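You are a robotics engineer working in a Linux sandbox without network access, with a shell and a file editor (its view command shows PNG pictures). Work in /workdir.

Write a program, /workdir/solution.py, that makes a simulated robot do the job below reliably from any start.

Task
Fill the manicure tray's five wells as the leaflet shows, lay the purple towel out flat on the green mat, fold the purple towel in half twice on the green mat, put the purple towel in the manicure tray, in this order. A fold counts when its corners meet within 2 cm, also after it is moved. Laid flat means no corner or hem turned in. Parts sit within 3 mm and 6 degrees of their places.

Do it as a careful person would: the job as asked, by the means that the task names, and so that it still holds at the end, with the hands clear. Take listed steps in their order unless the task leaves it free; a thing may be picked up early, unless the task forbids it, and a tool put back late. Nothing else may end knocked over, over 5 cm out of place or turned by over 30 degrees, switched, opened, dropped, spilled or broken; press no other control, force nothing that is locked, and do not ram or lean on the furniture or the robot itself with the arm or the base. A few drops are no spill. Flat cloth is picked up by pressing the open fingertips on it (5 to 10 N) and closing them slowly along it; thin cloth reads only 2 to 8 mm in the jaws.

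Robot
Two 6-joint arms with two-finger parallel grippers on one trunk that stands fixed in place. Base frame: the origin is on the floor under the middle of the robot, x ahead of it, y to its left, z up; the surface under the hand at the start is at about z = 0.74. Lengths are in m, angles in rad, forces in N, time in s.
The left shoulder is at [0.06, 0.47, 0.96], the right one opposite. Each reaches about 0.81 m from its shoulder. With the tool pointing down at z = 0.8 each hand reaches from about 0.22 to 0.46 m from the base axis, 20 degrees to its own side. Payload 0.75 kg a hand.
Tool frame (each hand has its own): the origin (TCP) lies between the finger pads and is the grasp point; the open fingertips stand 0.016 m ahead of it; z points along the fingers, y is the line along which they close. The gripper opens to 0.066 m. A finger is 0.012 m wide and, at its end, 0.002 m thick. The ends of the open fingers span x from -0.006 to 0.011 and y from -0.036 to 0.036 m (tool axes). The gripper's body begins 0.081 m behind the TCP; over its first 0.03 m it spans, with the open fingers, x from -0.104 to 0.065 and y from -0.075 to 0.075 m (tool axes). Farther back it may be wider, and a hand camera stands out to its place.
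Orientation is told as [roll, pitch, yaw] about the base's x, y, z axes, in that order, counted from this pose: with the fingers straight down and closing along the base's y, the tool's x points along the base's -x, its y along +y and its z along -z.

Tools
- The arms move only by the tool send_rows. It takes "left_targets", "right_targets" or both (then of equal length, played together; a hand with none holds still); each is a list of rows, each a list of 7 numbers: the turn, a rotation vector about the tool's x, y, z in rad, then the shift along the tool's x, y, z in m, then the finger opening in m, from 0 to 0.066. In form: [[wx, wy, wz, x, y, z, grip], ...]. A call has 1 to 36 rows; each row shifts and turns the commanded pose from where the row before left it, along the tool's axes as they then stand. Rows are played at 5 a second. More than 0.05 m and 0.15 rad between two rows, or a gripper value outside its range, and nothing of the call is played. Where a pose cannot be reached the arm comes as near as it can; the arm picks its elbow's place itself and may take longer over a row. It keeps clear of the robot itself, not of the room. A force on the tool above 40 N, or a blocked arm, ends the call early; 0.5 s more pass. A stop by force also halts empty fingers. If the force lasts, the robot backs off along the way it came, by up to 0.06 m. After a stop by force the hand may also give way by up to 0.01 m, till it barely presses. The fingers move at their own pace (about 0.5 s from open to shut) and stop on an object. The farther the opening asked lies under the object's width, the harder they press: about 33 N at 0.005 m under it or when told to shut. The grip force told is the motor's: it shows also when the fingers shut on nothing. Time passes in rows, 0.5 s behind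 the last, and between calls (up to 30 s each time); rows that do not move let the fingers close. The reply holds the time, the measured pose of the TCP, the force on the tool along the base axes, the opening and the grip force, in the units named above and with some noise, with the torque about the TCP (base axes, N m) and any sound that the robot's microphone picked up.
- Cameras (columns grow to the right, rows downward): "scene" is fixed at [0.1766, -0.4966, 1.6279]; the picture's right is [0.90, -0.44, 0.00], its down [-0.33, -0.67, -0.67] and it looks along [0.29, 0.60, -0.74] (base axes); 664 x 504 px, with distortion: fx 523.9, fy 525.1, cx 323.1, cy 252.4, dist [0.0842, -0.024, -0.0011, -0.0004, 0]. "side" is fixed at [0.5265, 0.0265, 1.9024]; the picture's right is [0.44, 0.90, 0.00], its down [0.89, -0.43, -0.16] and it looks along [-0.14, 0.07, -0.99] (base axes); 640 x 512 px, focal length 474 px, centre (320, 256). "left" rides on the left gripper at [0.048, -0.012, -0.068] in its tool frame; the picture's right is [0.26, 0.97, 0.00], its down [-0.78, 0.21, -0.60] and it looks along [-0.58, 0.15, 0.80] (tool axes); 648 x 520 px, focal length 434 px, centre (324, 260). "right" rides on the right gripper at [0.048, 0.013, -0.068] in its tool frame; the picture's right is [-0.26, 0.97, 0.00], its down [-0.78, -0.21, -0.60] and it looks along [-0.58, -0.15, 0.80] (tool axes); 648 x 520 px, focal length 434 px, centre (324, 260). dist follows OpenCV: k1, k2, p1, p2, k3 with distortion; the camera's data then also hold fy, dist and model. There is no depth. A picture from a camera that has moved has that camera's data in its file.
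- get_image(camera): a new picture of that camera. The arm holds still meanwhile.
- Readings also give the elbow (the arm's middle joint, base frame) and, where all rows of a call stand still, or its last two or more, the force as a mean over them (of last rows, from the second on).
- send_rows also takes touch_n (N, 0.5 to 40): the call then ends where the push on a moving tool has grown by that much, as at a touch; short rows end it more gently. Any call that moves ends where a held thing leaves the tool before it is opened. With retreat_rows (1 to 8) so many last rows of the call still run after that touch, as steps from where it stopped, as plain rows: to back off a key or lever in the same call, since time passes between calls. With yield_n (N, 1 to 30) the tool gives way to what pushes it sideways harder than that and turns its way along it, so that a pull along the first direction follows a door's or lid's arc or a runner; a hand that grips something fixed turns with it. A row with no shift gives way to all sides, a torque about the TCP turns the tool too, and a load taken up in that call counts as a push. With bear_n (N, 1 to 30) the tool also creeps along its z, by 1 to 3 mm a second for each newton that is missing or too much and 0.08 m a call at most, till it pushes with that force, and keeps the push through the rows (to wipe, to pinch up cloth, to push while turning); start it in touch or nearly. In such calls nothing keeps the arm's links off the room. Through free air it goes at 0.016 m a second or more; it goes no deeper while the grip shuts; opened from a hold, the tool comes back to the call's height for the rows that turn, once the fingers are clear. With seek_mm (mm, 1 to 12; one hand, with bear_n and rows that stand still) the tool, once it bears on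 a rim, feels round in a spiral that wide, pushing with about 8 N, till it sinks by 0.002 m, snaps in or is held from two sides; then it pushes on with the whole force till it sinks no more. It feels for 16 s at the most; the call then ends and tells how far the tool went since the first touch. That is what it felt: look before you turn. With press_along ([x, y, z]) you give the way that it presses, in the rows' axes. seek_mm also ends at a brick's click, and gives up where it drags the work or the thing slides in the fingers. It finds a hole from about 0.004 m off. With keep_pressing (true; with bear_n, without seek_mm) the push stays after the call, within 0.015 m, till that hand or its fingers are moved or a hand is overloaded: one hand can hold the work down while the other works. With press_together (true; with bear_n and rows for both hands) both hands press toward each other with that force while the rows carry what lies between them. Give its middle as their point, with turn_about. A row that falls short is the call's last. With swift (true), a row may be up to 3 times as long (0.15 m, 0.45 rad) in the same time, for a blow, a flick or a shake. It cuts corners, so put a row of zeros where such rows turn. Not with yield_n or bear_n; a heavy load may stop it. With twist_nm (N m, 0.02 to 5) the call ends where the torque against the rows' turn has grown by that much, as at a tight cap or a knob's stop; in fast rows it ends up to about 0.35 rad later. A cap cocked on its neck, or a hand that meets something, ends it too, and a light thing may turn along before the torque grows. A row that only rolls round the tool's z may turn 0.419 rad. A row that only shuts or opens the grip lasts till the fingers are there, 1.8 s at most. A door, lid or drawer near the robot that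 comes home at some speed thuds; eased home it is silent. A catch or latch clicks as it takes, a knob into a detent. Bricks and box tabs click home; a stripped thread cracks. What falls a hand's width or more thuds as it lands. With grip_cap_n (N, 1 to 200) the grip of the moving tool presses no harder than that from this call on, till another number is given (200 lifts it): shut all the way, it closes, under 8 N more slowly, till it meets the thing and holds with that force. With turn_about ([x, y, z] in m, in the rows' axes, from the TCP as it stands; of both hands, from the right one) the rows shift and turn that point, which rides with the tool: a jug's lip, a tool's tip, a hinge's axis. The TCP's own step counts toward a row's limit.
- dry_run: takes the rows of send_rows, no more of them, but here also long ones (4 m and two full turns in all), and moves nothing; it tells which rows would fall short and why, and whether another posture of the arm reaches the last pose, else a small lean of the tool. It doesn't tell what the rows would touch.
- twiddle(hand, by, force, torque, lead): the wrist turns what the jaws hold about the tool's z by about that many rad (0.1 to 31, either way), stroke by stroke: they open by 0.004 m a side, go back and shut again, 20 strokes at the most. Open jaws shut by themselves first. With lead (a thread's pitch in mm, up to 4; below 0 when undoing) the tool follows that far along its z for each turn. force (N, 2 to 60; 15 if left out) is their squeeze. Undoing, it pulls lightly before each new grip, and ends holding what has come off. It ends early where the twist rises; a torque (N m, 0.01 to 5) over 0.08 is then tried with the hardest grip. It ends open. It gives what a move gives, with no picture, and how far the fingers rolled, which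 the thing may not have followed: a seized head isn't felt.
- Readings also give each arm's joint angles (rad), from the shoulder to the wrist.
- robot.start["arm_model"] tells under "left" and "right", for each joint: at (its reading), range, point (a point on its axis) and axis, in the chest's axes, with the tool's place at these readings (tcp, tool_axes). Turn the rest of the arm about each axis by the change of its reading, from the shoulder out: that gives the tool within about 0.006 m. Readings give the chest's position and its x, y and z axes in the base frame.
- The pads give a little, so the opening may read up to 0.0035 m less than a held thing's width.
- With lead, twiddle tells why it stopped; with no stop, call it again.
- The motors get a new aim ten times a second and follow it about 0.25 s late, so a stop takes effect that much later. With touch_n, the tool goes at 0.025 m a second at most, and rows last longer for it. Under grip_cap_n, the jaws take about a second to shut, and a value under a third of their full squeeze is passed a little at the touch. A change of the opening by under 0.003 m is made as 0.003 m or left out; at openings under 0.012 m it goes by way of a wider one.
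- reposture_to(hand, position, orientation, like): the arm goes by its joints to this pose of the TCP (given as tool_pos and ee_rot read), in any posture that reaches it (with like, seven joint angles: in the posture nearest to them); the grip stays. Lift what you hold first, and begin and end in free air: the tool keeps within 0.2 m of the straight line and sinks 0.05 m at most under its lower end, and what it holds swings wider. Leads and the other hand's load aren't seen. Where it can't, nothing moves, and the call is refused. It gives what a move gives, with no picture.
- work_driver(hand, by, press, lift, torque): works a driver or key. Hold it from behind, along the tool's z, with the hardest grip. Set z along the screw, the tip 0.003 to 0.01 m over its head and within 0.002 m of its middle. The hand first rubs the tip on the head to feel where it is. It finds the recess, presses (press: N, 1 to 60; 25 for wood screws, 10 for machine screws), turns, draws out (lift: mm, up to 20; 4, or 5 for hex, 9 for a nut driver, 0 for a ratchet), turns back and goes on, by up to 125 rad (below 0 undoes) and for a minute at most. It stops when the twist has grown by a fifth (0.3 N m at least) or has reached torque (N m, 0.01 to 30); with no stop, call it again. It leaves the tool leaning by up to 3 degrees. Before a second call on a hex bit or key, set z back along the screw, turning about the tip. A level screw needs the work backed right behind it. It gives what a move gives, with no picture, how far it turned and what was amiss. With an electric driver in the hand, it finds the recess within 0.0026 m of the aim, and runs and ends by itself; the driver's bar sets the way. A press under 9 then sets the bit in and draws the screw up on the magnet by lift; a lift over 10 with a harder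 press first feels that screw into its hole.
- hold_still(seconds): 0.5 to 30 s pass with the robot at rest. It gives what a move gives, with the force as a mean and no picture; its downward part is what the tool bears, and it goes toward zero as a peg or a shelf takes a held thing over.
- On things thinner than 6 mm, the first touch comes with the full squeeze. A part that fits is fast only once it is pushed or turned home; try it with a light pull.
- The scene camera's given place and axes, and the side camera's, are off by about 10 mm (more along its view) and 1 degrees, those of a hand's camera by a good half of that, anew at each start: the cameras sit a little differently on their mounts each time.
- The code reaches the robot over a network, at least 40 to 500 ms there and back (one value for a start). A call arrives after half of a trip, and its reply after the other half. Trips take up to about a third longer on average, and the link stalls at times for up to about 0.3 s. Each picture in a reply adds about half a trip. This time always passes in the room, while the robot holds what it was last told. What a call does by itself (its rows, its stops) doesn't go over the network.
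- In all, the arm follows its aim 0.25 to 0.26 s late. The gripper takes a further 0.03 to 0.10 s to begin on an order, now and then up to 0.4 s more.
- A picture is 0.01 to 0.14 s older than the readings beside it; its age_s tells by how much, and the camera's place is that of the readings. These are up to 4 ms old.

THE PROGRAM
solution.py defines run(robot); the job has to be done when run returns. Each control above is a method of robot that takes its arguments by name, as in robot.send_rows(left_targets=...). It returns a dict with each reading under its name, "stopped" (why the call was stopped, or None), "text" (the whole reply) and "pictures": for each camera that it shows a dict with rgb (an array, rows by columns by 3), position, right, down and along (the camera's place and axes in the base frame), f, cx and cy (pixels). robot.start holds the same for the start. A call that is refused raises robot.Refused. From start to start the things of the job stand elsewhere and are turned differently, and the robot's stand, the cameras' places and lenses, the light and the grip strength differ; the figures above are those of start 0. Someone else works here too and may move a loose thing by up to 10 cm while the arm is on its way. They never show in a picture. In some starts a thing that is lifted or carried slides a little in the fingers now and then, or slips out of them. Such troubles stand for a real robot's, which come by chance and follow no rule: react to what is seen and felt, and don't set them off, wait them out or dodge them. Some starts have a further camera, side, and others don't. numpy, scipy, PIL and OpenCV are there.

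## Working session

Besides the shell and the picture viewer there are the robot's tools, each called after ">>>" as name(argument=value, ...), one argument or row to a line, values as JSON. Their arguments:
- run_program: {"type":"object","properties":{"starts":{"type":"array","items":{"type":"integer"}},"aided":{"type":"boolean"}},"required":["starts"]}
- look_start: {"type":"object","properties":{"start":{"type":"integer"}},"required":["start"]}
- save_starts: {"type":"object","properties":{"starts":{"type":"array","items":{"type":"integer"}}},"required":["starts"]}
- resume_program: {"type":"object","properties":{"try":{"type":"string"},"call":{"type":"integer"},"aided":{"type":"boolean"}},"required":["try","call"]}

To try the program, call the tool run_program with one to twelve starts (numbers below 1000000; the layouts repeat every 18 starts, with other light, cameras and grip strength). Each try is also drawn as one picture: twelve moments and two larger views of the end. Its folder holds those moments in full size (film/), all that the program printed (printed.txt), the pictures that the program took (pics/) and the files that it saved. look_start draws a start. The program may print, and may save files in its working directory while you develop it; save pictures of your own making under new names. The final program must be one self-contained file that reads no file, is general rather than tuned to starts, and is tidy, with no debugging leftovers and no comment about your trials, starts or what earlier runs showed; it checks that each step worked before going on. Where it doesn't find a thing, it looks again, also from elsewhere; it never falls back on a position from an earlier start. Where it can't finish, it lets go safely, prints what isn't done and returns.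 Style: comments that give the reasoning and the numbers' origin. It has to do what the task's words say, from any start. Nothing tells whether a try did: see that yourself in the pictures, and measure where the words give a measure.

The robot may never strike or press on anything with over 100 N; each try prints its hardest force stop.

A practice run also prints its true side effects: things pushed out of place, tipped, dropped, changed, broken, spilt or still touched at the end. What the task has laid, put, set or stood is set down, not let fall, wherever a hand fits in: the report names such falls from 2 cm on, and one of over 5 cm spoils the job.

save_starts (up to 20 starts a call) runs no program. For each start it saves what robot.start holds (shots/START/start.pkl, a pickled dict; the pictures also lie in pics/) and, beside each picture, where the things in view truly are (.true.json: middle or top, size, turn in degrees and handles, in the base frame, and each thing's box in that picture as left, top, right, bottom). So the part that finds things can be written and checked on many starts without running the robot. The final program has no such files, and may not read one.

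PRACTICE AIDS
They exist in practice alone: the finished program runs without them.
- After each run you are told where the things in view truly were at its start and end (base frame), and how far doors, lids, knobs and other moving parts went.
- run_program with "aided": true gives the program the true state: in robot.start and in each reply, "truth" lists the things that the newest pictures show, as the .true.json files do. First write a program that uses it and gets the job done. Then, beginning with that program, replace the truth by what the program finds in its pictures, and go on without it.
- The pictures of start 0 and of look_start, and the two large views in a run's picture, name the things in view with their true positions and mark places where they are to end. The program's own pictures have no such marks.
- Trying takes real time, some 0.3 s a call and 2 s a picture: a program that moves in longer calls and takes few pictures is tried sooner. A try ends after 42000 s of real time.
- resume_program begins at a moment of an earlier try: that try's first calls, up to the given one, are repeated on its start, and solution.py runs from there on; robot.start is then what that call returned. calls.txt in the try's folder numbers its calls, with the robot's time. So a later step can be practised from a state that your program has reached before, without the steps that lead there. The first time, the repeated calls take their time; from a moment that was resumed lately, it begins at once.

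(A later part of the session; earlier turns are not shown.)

```bash
cd /workdir; cut -d']' -f2- runs/$(ls runs | tail -1)/notes.txt | cut -c1-150
```

```text
 restored open_out 555.1 555.6 0.0020000000000000018
 down w45.2 f0 F [-4.5, 2.7, 19.4] M [0.55, 0.56, -0.08] miss [ 0.3  2.7  0.6 -0.3  0.1 -4.5]
 !! send_rows stopped in row 6 (left hand): the force on the tool passed its limit at 47 N (the readings are from after the stop); the commanded pose 
 stopped w22.5 f0 F [-0.3, 1.0, 6.0] M [0.08, 0.26, 0.09] miss [0. 0. 0. 0. 0. 0.]
 down w45.8 f2 F [-3.5, 2.6, 23.5] M [0.84, 0.55, -0.07] miss [ 2.6 -2.3  2.  -0.4  1.2 -5.1]
 !! send_rows stopped in row 5 (left hand): the force on the tool passed its limit at 50 N (the readings are from after the stop); the commanded pose 
 stopped w26.7 f1 F [0.4, 0.2, 5.5] M [0.14, 0.22, 0.13] miss [0. 0. 0. 0. 0. 0.]
 down w45.1 f1 F [-2.0, 1.3, 18.8] M [0.55, 0.51, -0.13] miss [ 0.3 -1.4  0.5  0.5  1.1 -4.4]
 0.17 w41.9 f2 F [-4.7, 5.3, 25.4] M [0.77, 0.69, -0.1] miss [ -1.3  -3.6 -10.9   0.4  -2.6  -4.4]
 0.33 w38.7 f3 F [-5.3, 7.8, 26.6] M [0.78, 0.68, -0.17] miss [ -6.   -5.  -16.4   0.5  -5.7  -4.6]
 0.50 w35.1 f4 F [-8.5, 9.6, 31.2] M [0.86, 0.76, -0.15] miss [-11.2 -10.8 -21.9   0.8  -9.2  -4.6]
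 0.67 w31.9 f6 F [-11.6, 12.9, 34.2] M [0.93, 0.85, -0.1] miss [-10.4 -15.2 -30.1   0.8 -12.6  -4.4]
 !! send_rows stopped in row 1 (left hand): the force on the tool passed its limit at 46 N (the readings are from after the stop); the commanded pose 
 stopped w27.0 f0 F [-0.5, 1.2, 6.8] M [0.22, 0.04, 0.05] miss [0. 0. 0. 0. 0. 0.]
 down w46.1 f2 F [-4.9, 2.5, 23.0] M [0.68, 0.6, -0.06] miss [-3.4 -1.2 -3.1 -0.1 -0.3 -4.2]
 1.00 w24.6 f8 F [-16.1, 16.4, 31.9] M [0.85, 0.44, -0.08] miss [-20.3 -19.7 -40.9   1.1 -21.7  -2.7]
 down w45.2 f1 F [-2.8, 1.3, 15.6] M [0.48, 0.48, -0.05] miss [ 0.4  0.9 -4.9 -1.1 -0.1 -4.4]
 0.17 w41.9 f2 F [-4.4, 4.0, 20.2] M [0.59, 0.36, 0.04] miss [ -5.3   1.6 -16.9  -0.7  -3.9  -4.1]
 0.33 w38.7 f3 F [-5.2, 4.6, 18.9] M [0.53, 0.2, 0.0] miss [ -6.7  -1.8 -16.9  -0.6  -7.   -4. ]
 0.50 w34.8 f4 F [-5.5, 7.2, 21.0] M [0.68, 0.45, -0.07] miss [-10.   -4.5 -16.8  -0.3 -11.   -3.7]
 0.67 w31.3 f5 F [-10.6, 11.3, 21.6] M [0.62, 0.28, -0.05] miss [-13.4  -7.9 -19.9   0.1 -14.3  -3.4]
 0.83 w28.3 f7 F [-11.2, 13.1, 25.6] M [0.7, 0.44, -0.11] miss [-17.  -10.3 -25.9   0.  -17.6  -3. ]
 1.00 w24.4 f7 F [-14.8, 15.3, 26.9] M [0.71, 0.26, -0.1] miss [-20.4 -14.7 -33.9   0.5 -20.9  -2.9]
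 down w43.7 f2 F [-1.0, 2.1, 16.8] M [0.58, 0.36, -0.01] miss [ 2.2  7.2 -0.1  0.   0.3 -8.9]
 1.00 w21.5 f4 F [-2.5, 5.7, 18.0] M [0.16, 0.23, 0.0] miss [  4.1   7.3 -10.3  -5.3  -2.4  -9.4]
 end real 642 cpu 2 MB 128
```

```bash
cd /workdir && wc -l src/*.py && cat src/h_cloth.py
```

```text
   179 src/a_kin.py
   215 src/b_view.py
   261 src/c_calib.py
   198 src/d_rig.py
   270 src/e_parts.py
   274 src/f_bench.py
   414 src/g_filling.py
   322 src/h_cloth.py
   334 src/i_towel.py
  2467 total


# ======================================================================================
# Seeing and holding cloth
# ======================================================================================

TOWEL = np.array([0.293, 0.396])             # width and length, measured on the flat towel
LAYER = 0.006                                # the height that each loose layer of it takes up
NIP = np.array([FINGER_MIDDLE, 0.0, TIP])    # where cloth leaves the jaws, in the tool's frame
BITE = 0.03                                  # how far inside a hem the inner fingertip comes down
HELD = 0.012                                 # most of that slides out again; this much stays in the jaws
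RIDGE = 0.036                                # the breadth of cloth that is gathered into a ridge

# A way to take hold: what speaks against it, the line along which the jaws close, their opening,
# and the tool's poses with open and with shut jaws.
Pinch = collections.namedtuple("Pinch", "cost across opening wide shut")
NO_PINCH = Pinch(np.inf, *[None] * 4)


def crossing(point, way, other_point, other_way):
    return point + way * ((other_point - point) @ left_of(other_way)) / (way @ left_of(other_way))


def colour_steps(view, start, end, z, offsets):
    """How sharply the colour changes across each of some parallel lines (NaN where a line is not seen).

    The lines lie 1 mm apart, at `offsets` to the left of start-end. The weave averages out along them.
    """
    lines = np.linspace(start, end, 16)[:, None] + offsets[:, None] * left_of(unit(end - start))
    pixels = view.project(at_height(lines, z))
    profile = np.log(sample(view.rgb, pixels) + 0.02).mean(axis=0)
    steps = np.abs(ndimage.correlate1d(profile, [-0.5, -0.5, 0, 0.5, 0.5], axis=0, mode="nearest")).max(axis=1)
    return np.where(view.shows(pixels).all(axis=0), steps, np.nan)


class Footprint:
    """The ground that the towel covers: the places that look purple in every view that shows them."""

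    def __init__(self, views, z=MAT_Z + LAYER / 2):
        self.views, self.z, self.grid = views, z, Grid(*WORK_AREA, 0.002)
        masks = [ndimage.binary_fill_holes(view.paint("purple")) for view in views]
        purple = painted_share(views, masks, at_height(self.grid.xy, z), 1) > 0.8
        patches = blobs(grown(shrunk(grown(purple, 3), 4), 1), 1000)   # closes slits and drops slivers
        if not patches:
            raise Setback("the towel is not to be seen there")
        self.mask = ndimage.binary_fill_holes(patches[0])
        self.area = self.mask.sum() * self.grid.cell ** 2
        self.middle = self.grid.xy[self.mask].mean(axis=0)
        self.outline = self.grid.points(outlines(self.mask, 1.0)[0][0])

    def rim(self):
        """Spots all round, a little outside the outline."""
        return self.grid.points(outlines(grown(self.mask, 5))[0][0][::12])

    def corners(self, reach=14):
        """The outline's pointed places as (point, direction into the cloth, angle), sharpest first."""
        ring = self.outline
        before, after = (unit(np.roll(ring, shift, axis=0) - ring) for shift in (reach, -reach))
        inward = unit(before + after)
        convex = sample(self.mask.view(np.uint8), self.grid.cells(ring + 0.008 * inward)) > 0.5
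        angles = np.where(convex, np.arccos(np.clip((before * after).sum(axis=1), -1, 1)), np.pi)
        peaks = np.flatnonzero((angles == ndimage.minimum_filter1d(angles, reach + 1, mode="wrap")) & (angles < 2.7))
        return [(ring[i], inward[i], angles[i]) for i in sorted(peaks, key=angles.__getitem__)]

    def corner_near(self, corner, *ways):
        """Where two sides of the outline meet that run from about `corner` in about these directions."""
        for _ in range(3):
            sides = []
            for way in ways:
                along, aside = (self.outline - corner) @ way, (self.outline - corner) @ left_of(way)
                # The tip itself is left out, since it may be rounded or stand up.
                near = (along > 0.018) & (along < 0.07) & (np.abs(aside) < np.minimum(0.8 * along, 0.04))
                slope, start = np.polyfit(along[near], aside[near], 1) if near.sum() > 10 else (0.0, 0.0)
                sides += [corner + start * left_of(way), way + np.clip(slope, -0.4, 0.4) * left_of(way)]
            corner = crossing(*sides)
        return corner

    def quad(self):
        """The corners of a four-sided outline, anticlockwise from the near right one."""
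        box = cv2.boxPoints(cv2.minAreaRect(self.outline.astype(np.float32))).astype(float)
        box = box[np.argsort([heading(corner - box.mean(axis=0)) for corner in box])]
        return np.array([self.corner_near(box[i], unit(box[i - 1] - box[i]), unit(box[i - 3] - box[i])) for i in range(4)])

    def hem_share(self, start, end):
        """Along how much (0 to 1) of the line between two points an edge is to be seen."""
        stops, offsets = np.linspace(start, end, 15)[1:-1], np.arange(-0.02, 0.02, 0.001)
        steps = np.array([[colour_steps(view, a, b, self.z + LAYER, offsets).max() for view in self.views]
                          for a, b in zip(stops, stops[1:])])
        # Plain cloth gives steps of 0.03, a hem 0.3 and more; a shadow's edge is in few of the views.
        return np.mean(2 * (steps > 0.1).sum(axis=1) > np.isfinite(steps).sum(axis=1))


class Hands:
    """Pinching, carrying and letting go of cloth. Places are those of the nip between the fingertips."""

    def __init__(self, bench):
        self.bench, self.rig = bench, bench.rig
        self.holding = {}   # side -> the hand's yaw less the heading of the finger that came down on the cloth
        self.blanks = {side: self.rig.look(side) for side in SHOULDER}
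        for view in self.blanks.values():   # these only tell what a camera would see past the open fingers
            view.hidden[:] = False
            self.rig.hide_fingers(view, OPEN)

    def nip(self, side):
        return self.rig.aim[side].outer(NIP)

    def lean(self, side):
        """The level vector towards which, and by whose length, the fingers are swung from straight down."""
        fingers = self.rig.aim[side].R[:, 2]
        return unit(fingers[:2]) * np.arccos(np.clip(-fingers[2], -1, 1))

    def yaw(self, side):
        """Where the hand's camera would face if the fingers were swung straight down."""
        swing = tool_axes(0.0, norm(self.lean(side)), heading(self.lean(side))) @ DOWN_POSE
        return heading(-swing.T @ self.rig.aim[side].R[:, 0])

    def pose_at(self, side, point, yaw, lean=(0.0, 0.0)):
        """The hand with its nip at a point, leaning as nearly as wanted as the arm's reach lets it."""
        way = outward(side, point)[:2]
        most = min(1.5, 0.78 + 4 * max(0.0, point[2] - MAT_Z - 0.01))   # more, and the hand's body would touch down
        for share in (1.0, 0.8, 0.6, 0.4, 0.2, 0.0):
            for extra in np.arange(0, 1.6, 0.04):
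                swing = np.multiply(lean, share * np.clip(1.3 - extra, 0, 1)) + extra * way
                R = tool_axes(yaw, min(norm(swing), most), heading(swing))
                tool = Pose(point - R @ NIP, R)
                if self.bench.allows(side, tool, 0.01):
                    # A lean that is merely wished for must not straighten the wrist or come near anything.
                    q = joints_for(side, tool)
                    if not share or (q[4] * np.cos(q[3]) > 0.3 and self.bench.gap(arm_points(side, tool), ground=False) > 0.015):
                        return tool
                    break
        raise Setback("the towel would have to go beyond the arm's reach")

    # ---- taking hold ----

    @staticmethod
    def astride(toe, across, R, opening, roll):
        """The tool with its outer fingertip at `toe`, rolled so that the inner one is the higher."""
        R = turn(-roll * at_height(left_of(across), 0.0)) @ R
        return Pose(toe + R[:, 1] * np.sign(R[:2, 1] @ across) * opening / 2 - R @ NIP, R)

    def pinch_plan(self, side, edge, inward, layers=1, slack=0.5, ending=None, deeper=0.0):
        """The best way to pinch an edge of the cloth.

        The jaws close along `inward`, or up to `slack` radians off it. The inner fingertip pins the
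        cloth and stays put; the outer one slides along the ground and turns the hem up. `ending` is
        the heading that the inner finger is to get later, for which the wrist must have room.
        """
        def fits(tool, width):
            return self.bench.allows(side, tool, 0.008) and self.bench.room(side, tool, width, ["tray"], touching=True) > 0.004

        bite, margin = BITE + 0.005 * (layers - 1) + deeper, 0.006 + 0.002 * layers
        opening = bite + margin
        roll = 0.004 * (layers - 1) / opening   # pressed layers are 4 mm thick
        best = NO_PINCH
        for off in sorted(np.linspace(-slack, slack, 1 + 2 * int(np.ceil(slack / 0.13))), key=abs):
            across = towards(heading(inward) + off)
            pin = edge + inward * bite
            level = self.bench.ground([pin, pin - across * opening])[:, 2].max()
            bearing = heading(outward(side, pin)) - (0 if ending is None else wrap(ending - heading(inward)) / 2)
            yaw = bearing + wrap(heading(across) + np.pi / 2 - bearing, np.pi)
            for lean in np.arange(0, 0.8, 0.06) * np.sign(towards(yaw) @ outward(side, pin)[:2]):
                cost = abs(off) + 0.6 * lean ** 2
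                if cost >= best.cost:
                    break
                R = tool_axes(yaw, lean, yaw)
                wide = self.astride(at_height(pin - across * opening, level), across, R, opening, roll)
                shut = self.astride(at_height(pin, level + 0.6 * roll * opening), across, R, 0.0, 1.5 * roll)
                if fits(wide, opening) and fits(shut, 0.0):
                    best = Pinch(cost, across, opening, wide, shut)
        return best

    def ridge_plan(self, side, point, across):
        """A plan like that for gathering a ridge at a point, with both fingertips on the cloth."""
        bearing = heading(outward(side, point))
        yaw = bearing + wrap(heading(across) + np.pi / 2 - bearing, np.pi)
        for lean in np.arange(0.3, 0.8, 0.06):
            R = tool_axes(yaw, lean, yaw)
            tool = Pose(self.bench.ground(point) - R @ NIP, R)
            if self.bench.allows(side, tool, 0.008):
                return Pinch(0.6 * lean ** 2, across, RIDGE, tool, tool)
        return NO_PINCH

    def pinch(self, plans):
        """Carry out a pinch plan with each named hand, and lift the cloth a little."""
        rig = self.rig
        if any(plan is NO_PINCH for plan in plans.values()):
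            raise Setback("that part of the towel is out of reach")
        _, across, openings, wide, shut = (dict(zip(plans, part)) for part in zip(*plans.values()))
        idle = {side: self.bench.hub(side) for side in SHOULDER.keys() - plans.keys() - self.holding.keys()}
        if idle:
            self.bench.travel(idle)
        self.bench.travel({side: tool.shifted(UP * 0.09) for side, tool in wide.items()}, TABLE_Z + 0.16, grips=openings)
        rig.creep({side: tool.shifted(UP * 0.03) for side, tool in wide.items()}, [0.5, 1.0])
        heights = self.press_down(wide, 0.03)
        self.spy("down", plans)
        rig.follow({side: [shut[side].shifted(UP * heights[side])] for side in plans}, 0.002,
                   grips={side: 0.0 for side in plans}, rest=3, grip_cap_n=200)
        self.holding.update({side: wrap(self.yaw(side) - heading(across[side])) for side in plans})
        self.spy("shut", plans)
        for side in plans:
            rig.trim[side][:] = 0
        rig.follow({side: [shut[side].shifted(UP * 0.045)] for side in plans}, 0.012)
        self.spy("up", plans)
        self.check_hold()

    def press_down(self, tools, height):
        """Lower the hands step by step from a height above these poses until they press. Returns the last heights."""
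        # An arm gives with the square of its reach; so much too deep presses with about 7 N.
        gives = {side: 0.001 + 0.025 * norm((tool.p - SHOULDER[side])[:2]) ** 2 for side, tool in tools.items()}
        heights, going = dict.fromkeys(tools, height), list(tools)
        while going:
            heights.update({side: max(heights[side] - 1.4 * gives[side], -gives[side]) for side in going})
            self.rig.follow({side: [tools[side].shifted(UP * heights[side])] for side in going}, 0.008)
            # Cloth that is thicker than was thought ends it early.
            going = [side for side in going if heights[side] > -gives[side] and self.rig.miss(side)[5] > -1.8 * gives[side]]
        return heights

    def check_hold(self):
        # One layer reads 2.4 mm or more, empty jaws under 0.5 mm.
        if any(self.rig.width(side) < 0.0012 for side in self.holding):
            raise Setback("the towel is not in the fingers")

    def spy(self, tag, sides):
        pass

    # ---- carrying ----

    def carry(self, paths, faces=None, leans=None, step=0.025, rest=0):
        """Take the nips through their lists of points.

        On the way each hand swings evenly to its lean, and turns until the finger that came
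        down on the cloth is on the side that `faces` gives as a heading.
        """
        poses = {}
        for side, path in paths.items():
            line = np.vstack([self.nip(side), path])
            shares = np.linspace(0, 1, 1 + len(path) * max(1, 8 // len(path)))[1:]
            points = np.array([np.interp(shares, np.linspace(0, 1, len(line)), axis) for axis in line.T]).T
            # Counted from the arm's own direction, the yaw never passes through the wrist's stop.
            first = last = wrap(self.yaw(side) - heading(outward(side, line[0])))
            if faces:
                last += wrap(faces[side] + self.holding[side] - heading(outward(side, line[-1])) - first)
            last = np.clip(last, -2.7, 2.7)
            lean, new_lean = self.lean(side), leans[side] if leans else 0.0
            poses[side] = [self.pose_at(side, point, heading(outward(side, point)) + first + share * (last - first),
                                        lean + share * (new_lean - lean)) for point, share in zip(points, shares)]
        self.rig.follow(poses, step, rest=rest)
        self.check_hold()

    def settle(self, points):
        """Bring the nips the last few centimetres to their points, as exactly as may be."""
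        for side in points:
            self.rig.retrim(side)
        self.rig.creep({side: self.pose_at(side, point, self.yaw(side), self.lean(side)) for side, point in points.items()},
                       [0.6, 1.0], 0.01)
        self.spy("laid", points)

    def let_go(self, backs):
        """Open the named hands and draw each away along its level direction, then up."""
        rig = self.rig
        rig.set_jaws({side: [min(OPEN, max(0.0, rig.width(side)) + 0.018)] for side in backs})
        for side in backs:
            self.holding.pop(side, None)
            rig.trim[side][5] = max(rig.trim[side][5], 0.0) + 0.008   # friction now works the other way
        self.spy("open", backs)
        rig.follow({side: [rig.aim[side].shifted(at_height(0.025 * back, z)) for z in (0.025, 0.09)]
                    for side, back in backs.items()}, 0.015)
        rig.set_jaws({side: [OPEN] for side in backs})

    # ---- looking ----

    def glance(self, spots, views, distance):
        """One more registered view by each free hand, from where it best shows the spots least seen so far."""
        bench, spots = self.bench, at_height(spots, MAT_Z)
        need = 0.2 ** sum((view.shows(view.project(spots)) for view in views), np.zeros(len(spots)))
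        free = [side for side in SHOULDER if side not in self.holding]
        free.sort(key=lambda side: norm(spots.mean(axis=0) - SHOULDER[side]))
        goals, lookers = {}, []
        for side in free:
            other = goals.get(OTHER[side], None if OTHER[side] in free else self.rig.aim[OTHER[side]])
            posts = (tool for tool in self._posts(side, spots, need / need.sum(), distance, views)
                     if other is None or bench.apart(side, tool, other) > 0.07)
            goals[side] = next(posts, None)
            lookers += [side] * bool(goals[side])
            goals[side] = goals[side] or bench.hub(side)
        bench.travel(goals, rest=1)
        fresh = [self.rig.look(side) for side in lookers]
        if fresh:
            bench.register(fresh)
        return fresh

    def close_posts(self, side, point, inward):
        """Three poses, well apart, from which a hand sees a corner of the cloth from near by and from outside."""
        bench, posts = self.bench, []
        for offset, lean in itertools.product(np.arange(-2.4, 2.5, 0.4), (-0.25, 0.0, 0.3)):
            tools = (bench.viewpoint(side, point, heading(inward) + offset, distance, lean) for distance in (0.17, 0.2, 0.24, 0.3))
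            for tool in itertools.islice(filter(None, tools), 1):
                ray = (tool @ self.rig.cal.mount[side]).p - point
                if bench.gap(np.linspace(point, point + ray, 20), ["tray"], ground=False) > 0.01:
                    posts.append((tool, unit(ray), 5 * norm(ray) + abs(unit(ray)[:2] @ inward + 0.45) - unit(ray)[2]))
        if len(posts) < 3:
            raise Setback("its corners cannot be looked at")
        best = min(itertools.combinations(posts, 3), key=lambda three: np.mean([cost for _, _, cost in three])
                   - min(0.45, *(norm(a[1] - b[1]) for a, b in itertools.combinations(three, 2))))
        return [tool for tool, _, _ in best]

    def _posts(self, side, spots, weights, distance, views):
        """Poses to look from, best first: steep, near, clear of the fingers, and soon got to."""
        blank, middle, posts = self.blanks[side], (spots.mean(axis=0) + weights @ spots) / 2, []
        for yaw in heading(outward(side, middle)) + np.arange(-2.5, 2.6, 0.5):
            for lean, more in ((-0.2, 0.0), (0.15, 0.08), (0.45, 0.0), (0.5, 0.15)):
                tool = self.bench.viewpoint(side, middle, yaw, distance + more, lean)
                if tool is None or tool.p[1] * MIRROR[side] > -0.02:   # each hand keeps to its own side
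                    continue
                camera = tool @ self.rig.cal.mount[side]
                if all(norm(camera.p - view.pose.p) > 0.25 * distance for view in views):
                    pixels, rays = blank.project(spots, camera), camera.p - spots
                    clear = np.all([blank.shows(pixels + [margin, 10], 20) for margin in (-15, 15)], axis=0)
                    worth = weights @ (clear * unit(rays)[:, 2] * np.sqrt(distance / norm(rays)))
                    posts.append((worth - 0.04 * norm(self.rig.aim[side].twist_to(tool)[:3]), tool))
        return [tool for _, tool in sorted(posts, key=lambda post: -post[0])]
```

```bash
cd /workdir && cat src/i_towel.py | head -420
```

```text
# ======================================================================================
# Steps 2 to 4: the towel
# ======================================================================================

INWARD = {side: np.array([0.0, MIRROR[side]]) for side in SHOULDER}   # from each hand towards the other
ATTEMPTS = 6
ASIDE = 0.042;DEEP=.005
ARCH=None
NEAREST = 0.23   # cloth that hangs nearer than this would touch the robot's plinth


def round_about(point, radius):
    return point[:2] + radius * circle(12)


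def axes_of(corners):
    """The directions away from the robot and to the left, of corners that run anticlockwise from the near right."""
    along = unit(corners[2] + corners[3] - corners[0] - corners[1])
    return -left_of(along), along


class Towel:
    """Lays the towel out, folds it twice and puts it in the tray."""

    def __init__(self, bench):
        self.bench, self.rig, self.hands = bench, bench.rig, Hands(bench)
        self.last_seen = bench.mat.p if bench.heap is None else bench.heap.data.mean(axis=0)
        bench.heap = None

    def run(self):
        for _ in range(ATTEMPTS):
            try:
                strip = self.fold_lengthwise(self.lay_flat())
                self.stow(self.even_out(self.fold_across(strip)))
                return
            except Setback as setback:
                print(f"towel: {setback}")
                self.put_down()
        raise Failure("the towel could not be folded and put in the tray")

    def put_down(self):
        """Lower whatever is held to the mat and let go of it."""
        hands = self.hands
        empty = [side for side in SHOULDER if side not in hands.holding or self.rig.width(side) < 0.0012]
        if empty:
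            hands.let_go({side: np.zeros(2) for side in empty})
            self.bench.travel({side: self.bench.hub(side) for side in empty})
        if hands.holding:
            nips = {side: hands.nip(side) for side in hands.holding}
            middle = np.mean(list(nips.values()), axis=0)
            self.last_seen = np.array([self.bench.mat.p[0] - 0.04, 0.03, middle[2]])
            spots = {side: self.last_seen + 0.9 * (nip - middle) for side, nip in nips.items()}
            hands.carry({side: [spot, at_height(spot, MAT_Z + 0.04)] for side, spot in spots.items()})
            hands.let_go({side: np.zeros(2) for side in spots})

    def see(self, spots, distance=0.4, z=MAT_Z + LAYER / 2):
        """The towel's footprint, looked for among the spots first, with all its rim seen twice if may be."""
        views = []
        for _ in range(4):
            views += self.hands.glance(spots, views, distance)
            try:
                shape = Footprint(views, z)
            except Setback:
                views = self.bench.sweep()
                shape = Footprint(views, z)
            spots = shape.rim()
            if np.min(sum(view.shows(view.project(at_height(spots, z))) for view in views)) >= 2:
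                break
        self.last_seen = shape.middle
        return shape

    def see_end(self, point, radius, z=MAT_Z + LAYER / 2):
        """The footprint round a point where the towel lies while a hand holds up the rest of it."""
        views = []
        for _ in range(2):
            views += self.hands.glance(round_about(point, radius), views, 0.28)
        return Footprint(views, z)

    # ---- laying out ----

    def lay_flat(self):
        """Drape the towel by a long hem until it is seen to lie flat on the mat. Returns its corners."""
        shape, drapes = self.see(round_about(self.last_seen, 0.17)), 0
        for _ in range(8):
            if self.lies_flat(shape):
                return shape.quad()
            hem = self.free_hem(shape) if shape.area > 0.7 * TOWEL.prod() and drapes < 3 else None
            if hem is None:
                shape, drapes = self.open_out(shape), 0
                hem = self.free_hem(shape)
            if hem is not None:
                shape, drapes = self.spread(*hem), drapes + 1
        raise Setback("it would not lie flat")

    def lies_flat(self, shape):
        """A turned-in hem makes a side short, and a turned-in corner leaves the place bare where the hems meet."""
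        corners = shape.quad()
        sides = norm(corners - np.roll(corners, -1, axis=0))
        return (shape.area > 0.96 * TOWEL.prod() and np.all(np.abs(sides - np.tile(TOWEL, 2)) < 0.012)
                and cdist(corners, shape.outline).min(axis=1).max() < 0.012
                and np.all(np.abs(self.bench.mat.inner(at_height(corners, 0.0))[:, :2]) < LANDMARKS["mat"][:2] / 2)
                and all(plan is not NO_PINCH for plan in self.ridge_plans(corners).values()))

    def free_hem(self, shape):
        """(pinch plans, span, face) for the best long hem that lies free from corner to corner, or None."""
        best = (np.inf, None)
        for right, left in itertools.permutations([corner for corner in shape.corners() if corner[2] < 2.4], 2):
            length = norm(left[0] - right[0])
            if left[0][1] - right[0][1] < 0.12 or not TOWEL[1] - 0.07 < length < TOWEL[1] + 0.025:
                continue
            share = shape.hem_share(right[0], left[0])
            # Lifted by this hem, the side that is up now faces the way in which the cloth lies from it.
            face = 0.0 if (shape.middle - right[0]) @ left_of(left[0] - right[0]) < 0 else np.pi
            # The far edge of a towel that lies double is a fold and no hem.
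            if share > 0.6 and (face == 0 or shape.area > 0.7 * TOWEL.prod()):
                plans = {side: self.hands.pinch_plan(side, *corner[:2], slack=0.7, ending=face)
                         for side, corner in (("left", left), ("right", right))}
                cost = (0.3 * sum(plan.cost for plan in plans.values()) - 2 * share + 20 * abs(length - TOWEL[1])
                        + max(left[2], 1.9) + max(right[2], 1.9) + 0.1 * face)
                if cost < best[0]:
                    best = (cost, (plans, min(length, TOWEL[1]) - 0.024, face))
        return best[1]

    def spread(self, plans, span, face):
        """Lift the towel by the ends of a long hem and drape it over the mat."""
        mat = self.bench.mat.p
        far = min(mat[0] + TOWEL[0] / 2, 0.685)   # the right arm reaches no corner beyond that
        middle = np.array([far - TOWEL[0] / 2, mat[1] - 0.01])
        self.hands.pinch(plans)
        self.drape(span, TOWEL[0] - HELD, [far - 0.022, middle[1]], {side: face for side in SHOULDER})
        self.hands.let_go({side: unit([1.0, 0.0] - 0.5 * INWARD[side]) for side in SHOULDER})
        return self.see(middle + 0.75 * TOWEL * circle(4), 0.45)

    def drape(self, span, drop, end, faces):
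        """Hang the cloth, `drop` long, between the hands and draw it over the table's front edge up to `end`.

        The edge strokes it smooth, and its free parts trail towards the robot.
        """
        def carry(*stops, **options):
            self.hands.carry({side: [at_height([x, end[1]] - INWARD[side] * (span - slack) / 2, MAT_Z + z)
                                     for x, z, slack in stops] for side in SHOULDER},
                             faces, {side: 0.55 * INWARD[side] for side in SHOULDER}, **options)

        front = self.bench.mat.p[0] + TABLE_FRONT
        before = max(front - 0.03, NEAREST)
        slack = max(0.02, span - norm(self.hands.nip("left") - self.hands.nip("right")))
        carry((front + 0.15, 0.2, slack), (front + 0.13, drop + 0.07, 0.02))
        carry((before, drop + 0.05, 0.0), rest=2)
        self.hands.spy("stretched", SHOULDER)
        shares = np.array([0.2, 0.4, 0.6, 0.75, 0.88])
        radii = drop - 0.05 + shares * (end[0] - front - drop + 0.05)
        carry((before, drop - 0.05, 0.0), *zip(front + radii * np.sin(shares * np.pi / 2), radii * np.cos(shares * np.pi / 2),
                                               0 * shares), (end[0], 0.02, 0.0), step=0.018)
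        self.hands.spy("draped", SHOULDER)

    def open_out(self, shape):
        """Turn a heap into two overlapping triangles, the upper one with a free long hem.

        However the towel is held, its lowest point is a corner; and held by a corner, its
        lowest point is the opposite one. Draped by those two, it folds along its diagonal.
        """
        hands = self.hands
        grips = [(side, hands.pinch_plan(side, point, inward, 2, slack=1.2), angle)
                 for point, inward, angle in shape.corners() for side in SHOULDER]
        if not grips:
            raise Setback("no place to take hold of it was found")
        side, plan, _ = min(grips, key=lambda grip: grip[1].cost + abs(grip[2] - 1.6) + np.random.uniform(0, 0.3))
        hands.pinch({side: plan})
        for _ in range(5):
            length = self.hang(side)
            self.take_lowest_corner(side, length)
            if length > norm(TOWEL) - 0.05:
                break
            hands.carry({side: [at_height(hands.nip(side)[:2] - 0.25 * length * INWARD[side], MAT_Z + 0.04)]},
                        leans={side: 0.5 * INWARD[side]})
            hands.let_go({side: -INWARD[side]})
            side = OTHER[side]
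        else:
            raise Setback("it would not hang by one corner")
        drop = TOWEL.prod() / norm(TOWEL)
        end = np.array([self.bench.mat.p[0] + 0.06, 0.04])
        self.drape(length - HELD - 0.025, drop, end, self.facing_each_other())
        hands.let_go({side: -INWARD[side] for side in SHOULDER})
        return self.see(end + [[0, -0.25], [0, 0.25], [-drop, -0.1], [-drop, 0.1]], 0.45)

    def facing_each_other(self):
        """Faces that put a finger of each holding hand, whichever needs less of the wrist, towards the other hand."""
        return {side: -np.copysign(np.pi / 2, offset) for side, offset in self.hands.holding.items()}

    def hang(self, side):
        """Let the towel hang free from one hand, and see with the other how far down it reaches."""
        hands, bench, other = self.hands, self.bench, OTHER[side]
        top = at_height([bench.mat.p[0] - 0.11, 0] - 0.03 * INWARD[side], MAT_Z + norm(TOWEL) + 0.05)
        bench.travel({other: bench.hub(other)})
        hands.carry({side: [at_height(0.7 * hands.nip(side) + 0.3 * top, MAT_Z + 0.26), top]}, self.facing_each_other(),
                    step=0.03)
        views = []
        for x, y in ((0.27, 0.36), (0.5, 0.3)):
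            post = np.array([x, y * MIRROR[side], TRAVEL_Z])
            bench.travel({other: hands.pose_at(other, post, heading(top - post), 0.55 * unit((top - post)[:2]))}, rest=1)
            views.append(self.rig.look(other))
        views += bench.fixed_views()
        column = Grid(top - 0.14, top + 0.14, 0.008).xy.reshape(-1, 2)
        points = np.vstack([at_height(column, z) for z in np.arange(MAT_Z + 0.01, top[2] - 0.15, 0.008)])
        points = points[painted_share(views, [view.paint("purple") for view in views], points) > 0.9]
        if not len(points):
            raise Setback("it is not seen to hang from the hand")
        # The very tip is too thin and dark to show.
        return min(self.rig.tool(side).outer(NIP)[2] - points[:, 2].min() + 0.015, norm(TOWEL) - HELD)

    def take_lowest_corner(self, side, length):
        """Trail the hanging towel so that its lowest corner comes to lie flat, and pinch that with the other hand."""
        hands, way = self.hands, INWARD[side]
        spot = np.array([self.bench.mat.p[0] - 0.11, 0.0])
        stops = ((0.09, length), (-0.03, length - 0.05), (-0.12, length - 0.11), (-0.45 * length, 0.55 * length))
        hands.carry({side: [at_height(spot + y * way, MAT_Z + z) for y, z in stops]}, self.facing_each_other(),
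                    {side: 0.4 * way}, step=0.022)
        corners = [corner for corner in self.see_end(spot, 0.1).corners() if norm(corner[0] - spot) < 0.2]
        if not corners:
            raise Setback("its lowest corner is not to be seen")
        point, inward, _ = max(corners, key=lambda corner: norm(corner[0] - hands.nip(side)[:2]) - 0.03 * max(corner[2], 1.8))
        hands.pinch({OTHER[side]: hands.pinch_plan(OTHER[side], point, inward, slack=1.2)})

    # ---- folding ----

    def ridge_plans(self, corners):
        """Pinches just inside the middles of the short hems."""
        away, along = axes_of(corners)
        middles = {"right": corners[:2].mean(axis=0), "left": corners[2:].mean(axis=0)}
        return {side: self.hands.ridge_plan(side, middle + 0.02 * MIRROR[side] * along + 0.001 * away, away)
                for side, middle in middles.items()}

    def fold_lengthwise(self, corners):
        """Lift the towel by its middle line, so that it hangs double, and lay it down so. Returns the strip."""
        def carry(stops, lean, **options):
            hands.carry({side: [at_height([max(x, NEAREST), end[1]] - INWARD[side] * span / 2, MAT_Z + z) for x, z in stops]
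                         for side in SHOULDER}, {side: 0.0 for side in SHOULDER},
                        {side: 0.3 * INWARD[side] + [lean, 0.0] for side in SHOULDER}, **options)

        hands, mat = self.hands, self.bench.mat.p
        end = np.array([max(mat[0] - 0.025, 0.46), mat[1] + 0.015])
        hands.pinch(self.ridge_plans(corners))
        span = norm(hands.nip("left") - hands.nip("right")) - 0.003
        carry([(corners[:, 0].mean(), 0.16), (end[0] - 0.24, 0.175)], 0.0, step=0.02, rest=2)
        hands.spy("hung", SHOULDER)
        # The hems touch down on a shallow slope, so that both of them trail and neither is tucked under.
        carry([(end[0] - 0.21, 0.135), (end[0] - 0.13, 0.1), (end[0] - 0.06, 0.06), (end[0], 0.02)], -0.5, step=0.012)
        hands.let_go({side: np.array([1.0, 0.0]) for side in SHOULDER})
        strip = self.see(end + [[-0.14, -0.2], [0, -0.2], [0, 0.2], [-0.14, 0.2]], 0.36, MAT_Z + 1.5 * LAYER)
        corners = strip.quad()
        away, along = axes_of(corners)
        self.inspect({"right": (corners[0], unit(away + along)), "left": (corners[3], unit(away - along))}, MAT_Z + 2 * LAYER)
        return corners

    def inspect(self, corners, z):
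        """Close views from three sides of a corner for each named hand, given as (point, direction into the cloth)."""
        bench = self.bench
        posts = {side: self.hands.close_posts(side, at_height(point, z), inward) for side, (point, inward) in corners.items()}
        views = {side: [] for side in corners}
        for tools in zip(*posts.values()):
            bench.travel({**{side: bench.hub(side) for side in SHOULDER}, **dict(zip(posts, tools))}, MAT_Z + 0.14, rest=1)
            for side in corners:
                views[side].append(self.rig.look(side))
        bench.register(sum(views.values(), []))
        return views

    def fold_across(self, corners):
        """Bring the strip's left end over onto its right one. Returns the packet."""
        def carry(stops):
            for x, share, z, trail, lean in stops:
                hands.carry({side: [at_height(end + x * away + share * length * along, MAT_Z + z)]},
                            {side: heading(-along)}, {side: trail * along + lean * away}, step=0.014)

        hands, side = self.hands, "left"
        away, along = axes_of(corners)
        hands.pinch({side: hands.pinch_plan(side, corners[3] + ASIDE * away, -along, 2, 0.1, deeper=DEEP)})
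        inset = (ASIDE - 0.007) * away + (0.041+DEEP) * along
        end = corners[0] + inset
        length = norm(end - hands.nip(side)[:2])
        carry(ARCH[0])
        hands.spy("high", [side])
        end = self.see_end(corners[0] + 0.03 * (away + along), 0.06, MAT_Z + 2 * LAYER).corner_near(corners[0], away, along)
        self.a_end = end
        end = end + inset
        self.bench.travel({OTHER[side]: self.bench.hub(OTHER[side])})
        carry(ARCH[1])
        hands.settle({side: at_height(end, MAT_Z + 0.024)})
        hands.let_go({side: -along})
        packet = self.see(end - inset + np.outer([0, 1, 1, 0], 0.15 * away) + np.outer([0, 0, 1, 1], 0.2 * along),
                          0.28, MAT_Z + 2 * LAYER).quad()
        self.inspect({"right": (packet[0], unit(away + along))}, MAT_Z + 3 * LAYER)
        return packet

    # ---- putting away ----

    def berth(self, size):
        """Where in the tray the packet's loose corners are to lie, and the direction of its diagonal from there."""
        tray = self.bench.tray
        middle = tray.outer(at_height(np.mean(COMPARTMENT, axis=0), 0.0))[:2]
        diagonal = tray.R[:2, :2] @ size
        diagonal *= np.sign(diagonal @ outward("left", middle)[:2])   # so the hand ends at the nearer corner
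        return middle - diagonal / 2, unit(diagonal)

    def shift_packet(self, corners, goal, goal_way):
        """Lift the packet by its four loose corners, which keeps them together, and trail it down until they lie at a goal."""
        def carry(stops, lean, **options):
            hands.carry({side: [at_height(corner + ahead * way, MAT_Z + z) for ahead, z in stops]},
                        {side: heading(way)}, {side: lean * way}, **options)

        hands, side = self.hands, "left"
        corner, way = corners[0], unit(corners[2] - corners[0])
        height = 0.36 if norm(goal - corner) > 0.1 else 0.27
        hands.pinch({side: hands.pinch_plan(side, corner + 0.008 * way, way, 4, 0.25, deeper=0.005)})
        carry([(0.105, 0.12), (0.175, 0.2), (0.235, 0.265), (0.235, height)], 0.0, step=0.018)
        corner, way = goal, goal_way
        carry([(0.22, height)], 0.0, step=0.02, rest=3)
        hands.spy("dangling", [side])
        carry([(0.22, 0.22), (0.175, 0.18), (0.115, 0.125), (0.06, 0.068)], 0.5, step=0.012)
        hands.settle({side: self.bench.ground(corner + 0.034 * way) + UP * 0.018})
        hands.let_go({side: -0.6 * way})
        return self.see(round_about(corner + 0.125 * way, 0.12), 0.28, MAT_Z + 0.014).quad()

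    def even_out(self, corners):
        way = unit(corners[2] - corners[0])
        packet = self.shift_packet(corners, corners[0] + [0.01, 0.06], way)
        self.inspect({"right": (packet[0], way)}, MAT_Z + 3 * LAYER)
        return packet

    def stow(self, corners):
        corner, way = self.berth(np.array(axes_of(corners)) @ (corners[2] - corners[0]))
        packet = self.shift_packet(corners, corner, way)
        self.inspect({"left": (packet[np.argmin(packet @ way)], way)}, MAT_Z + 0.02)
```

```bash
cd /workdir && cat src/i_towel.py | tail -n +421
```

```text
(no output)
```

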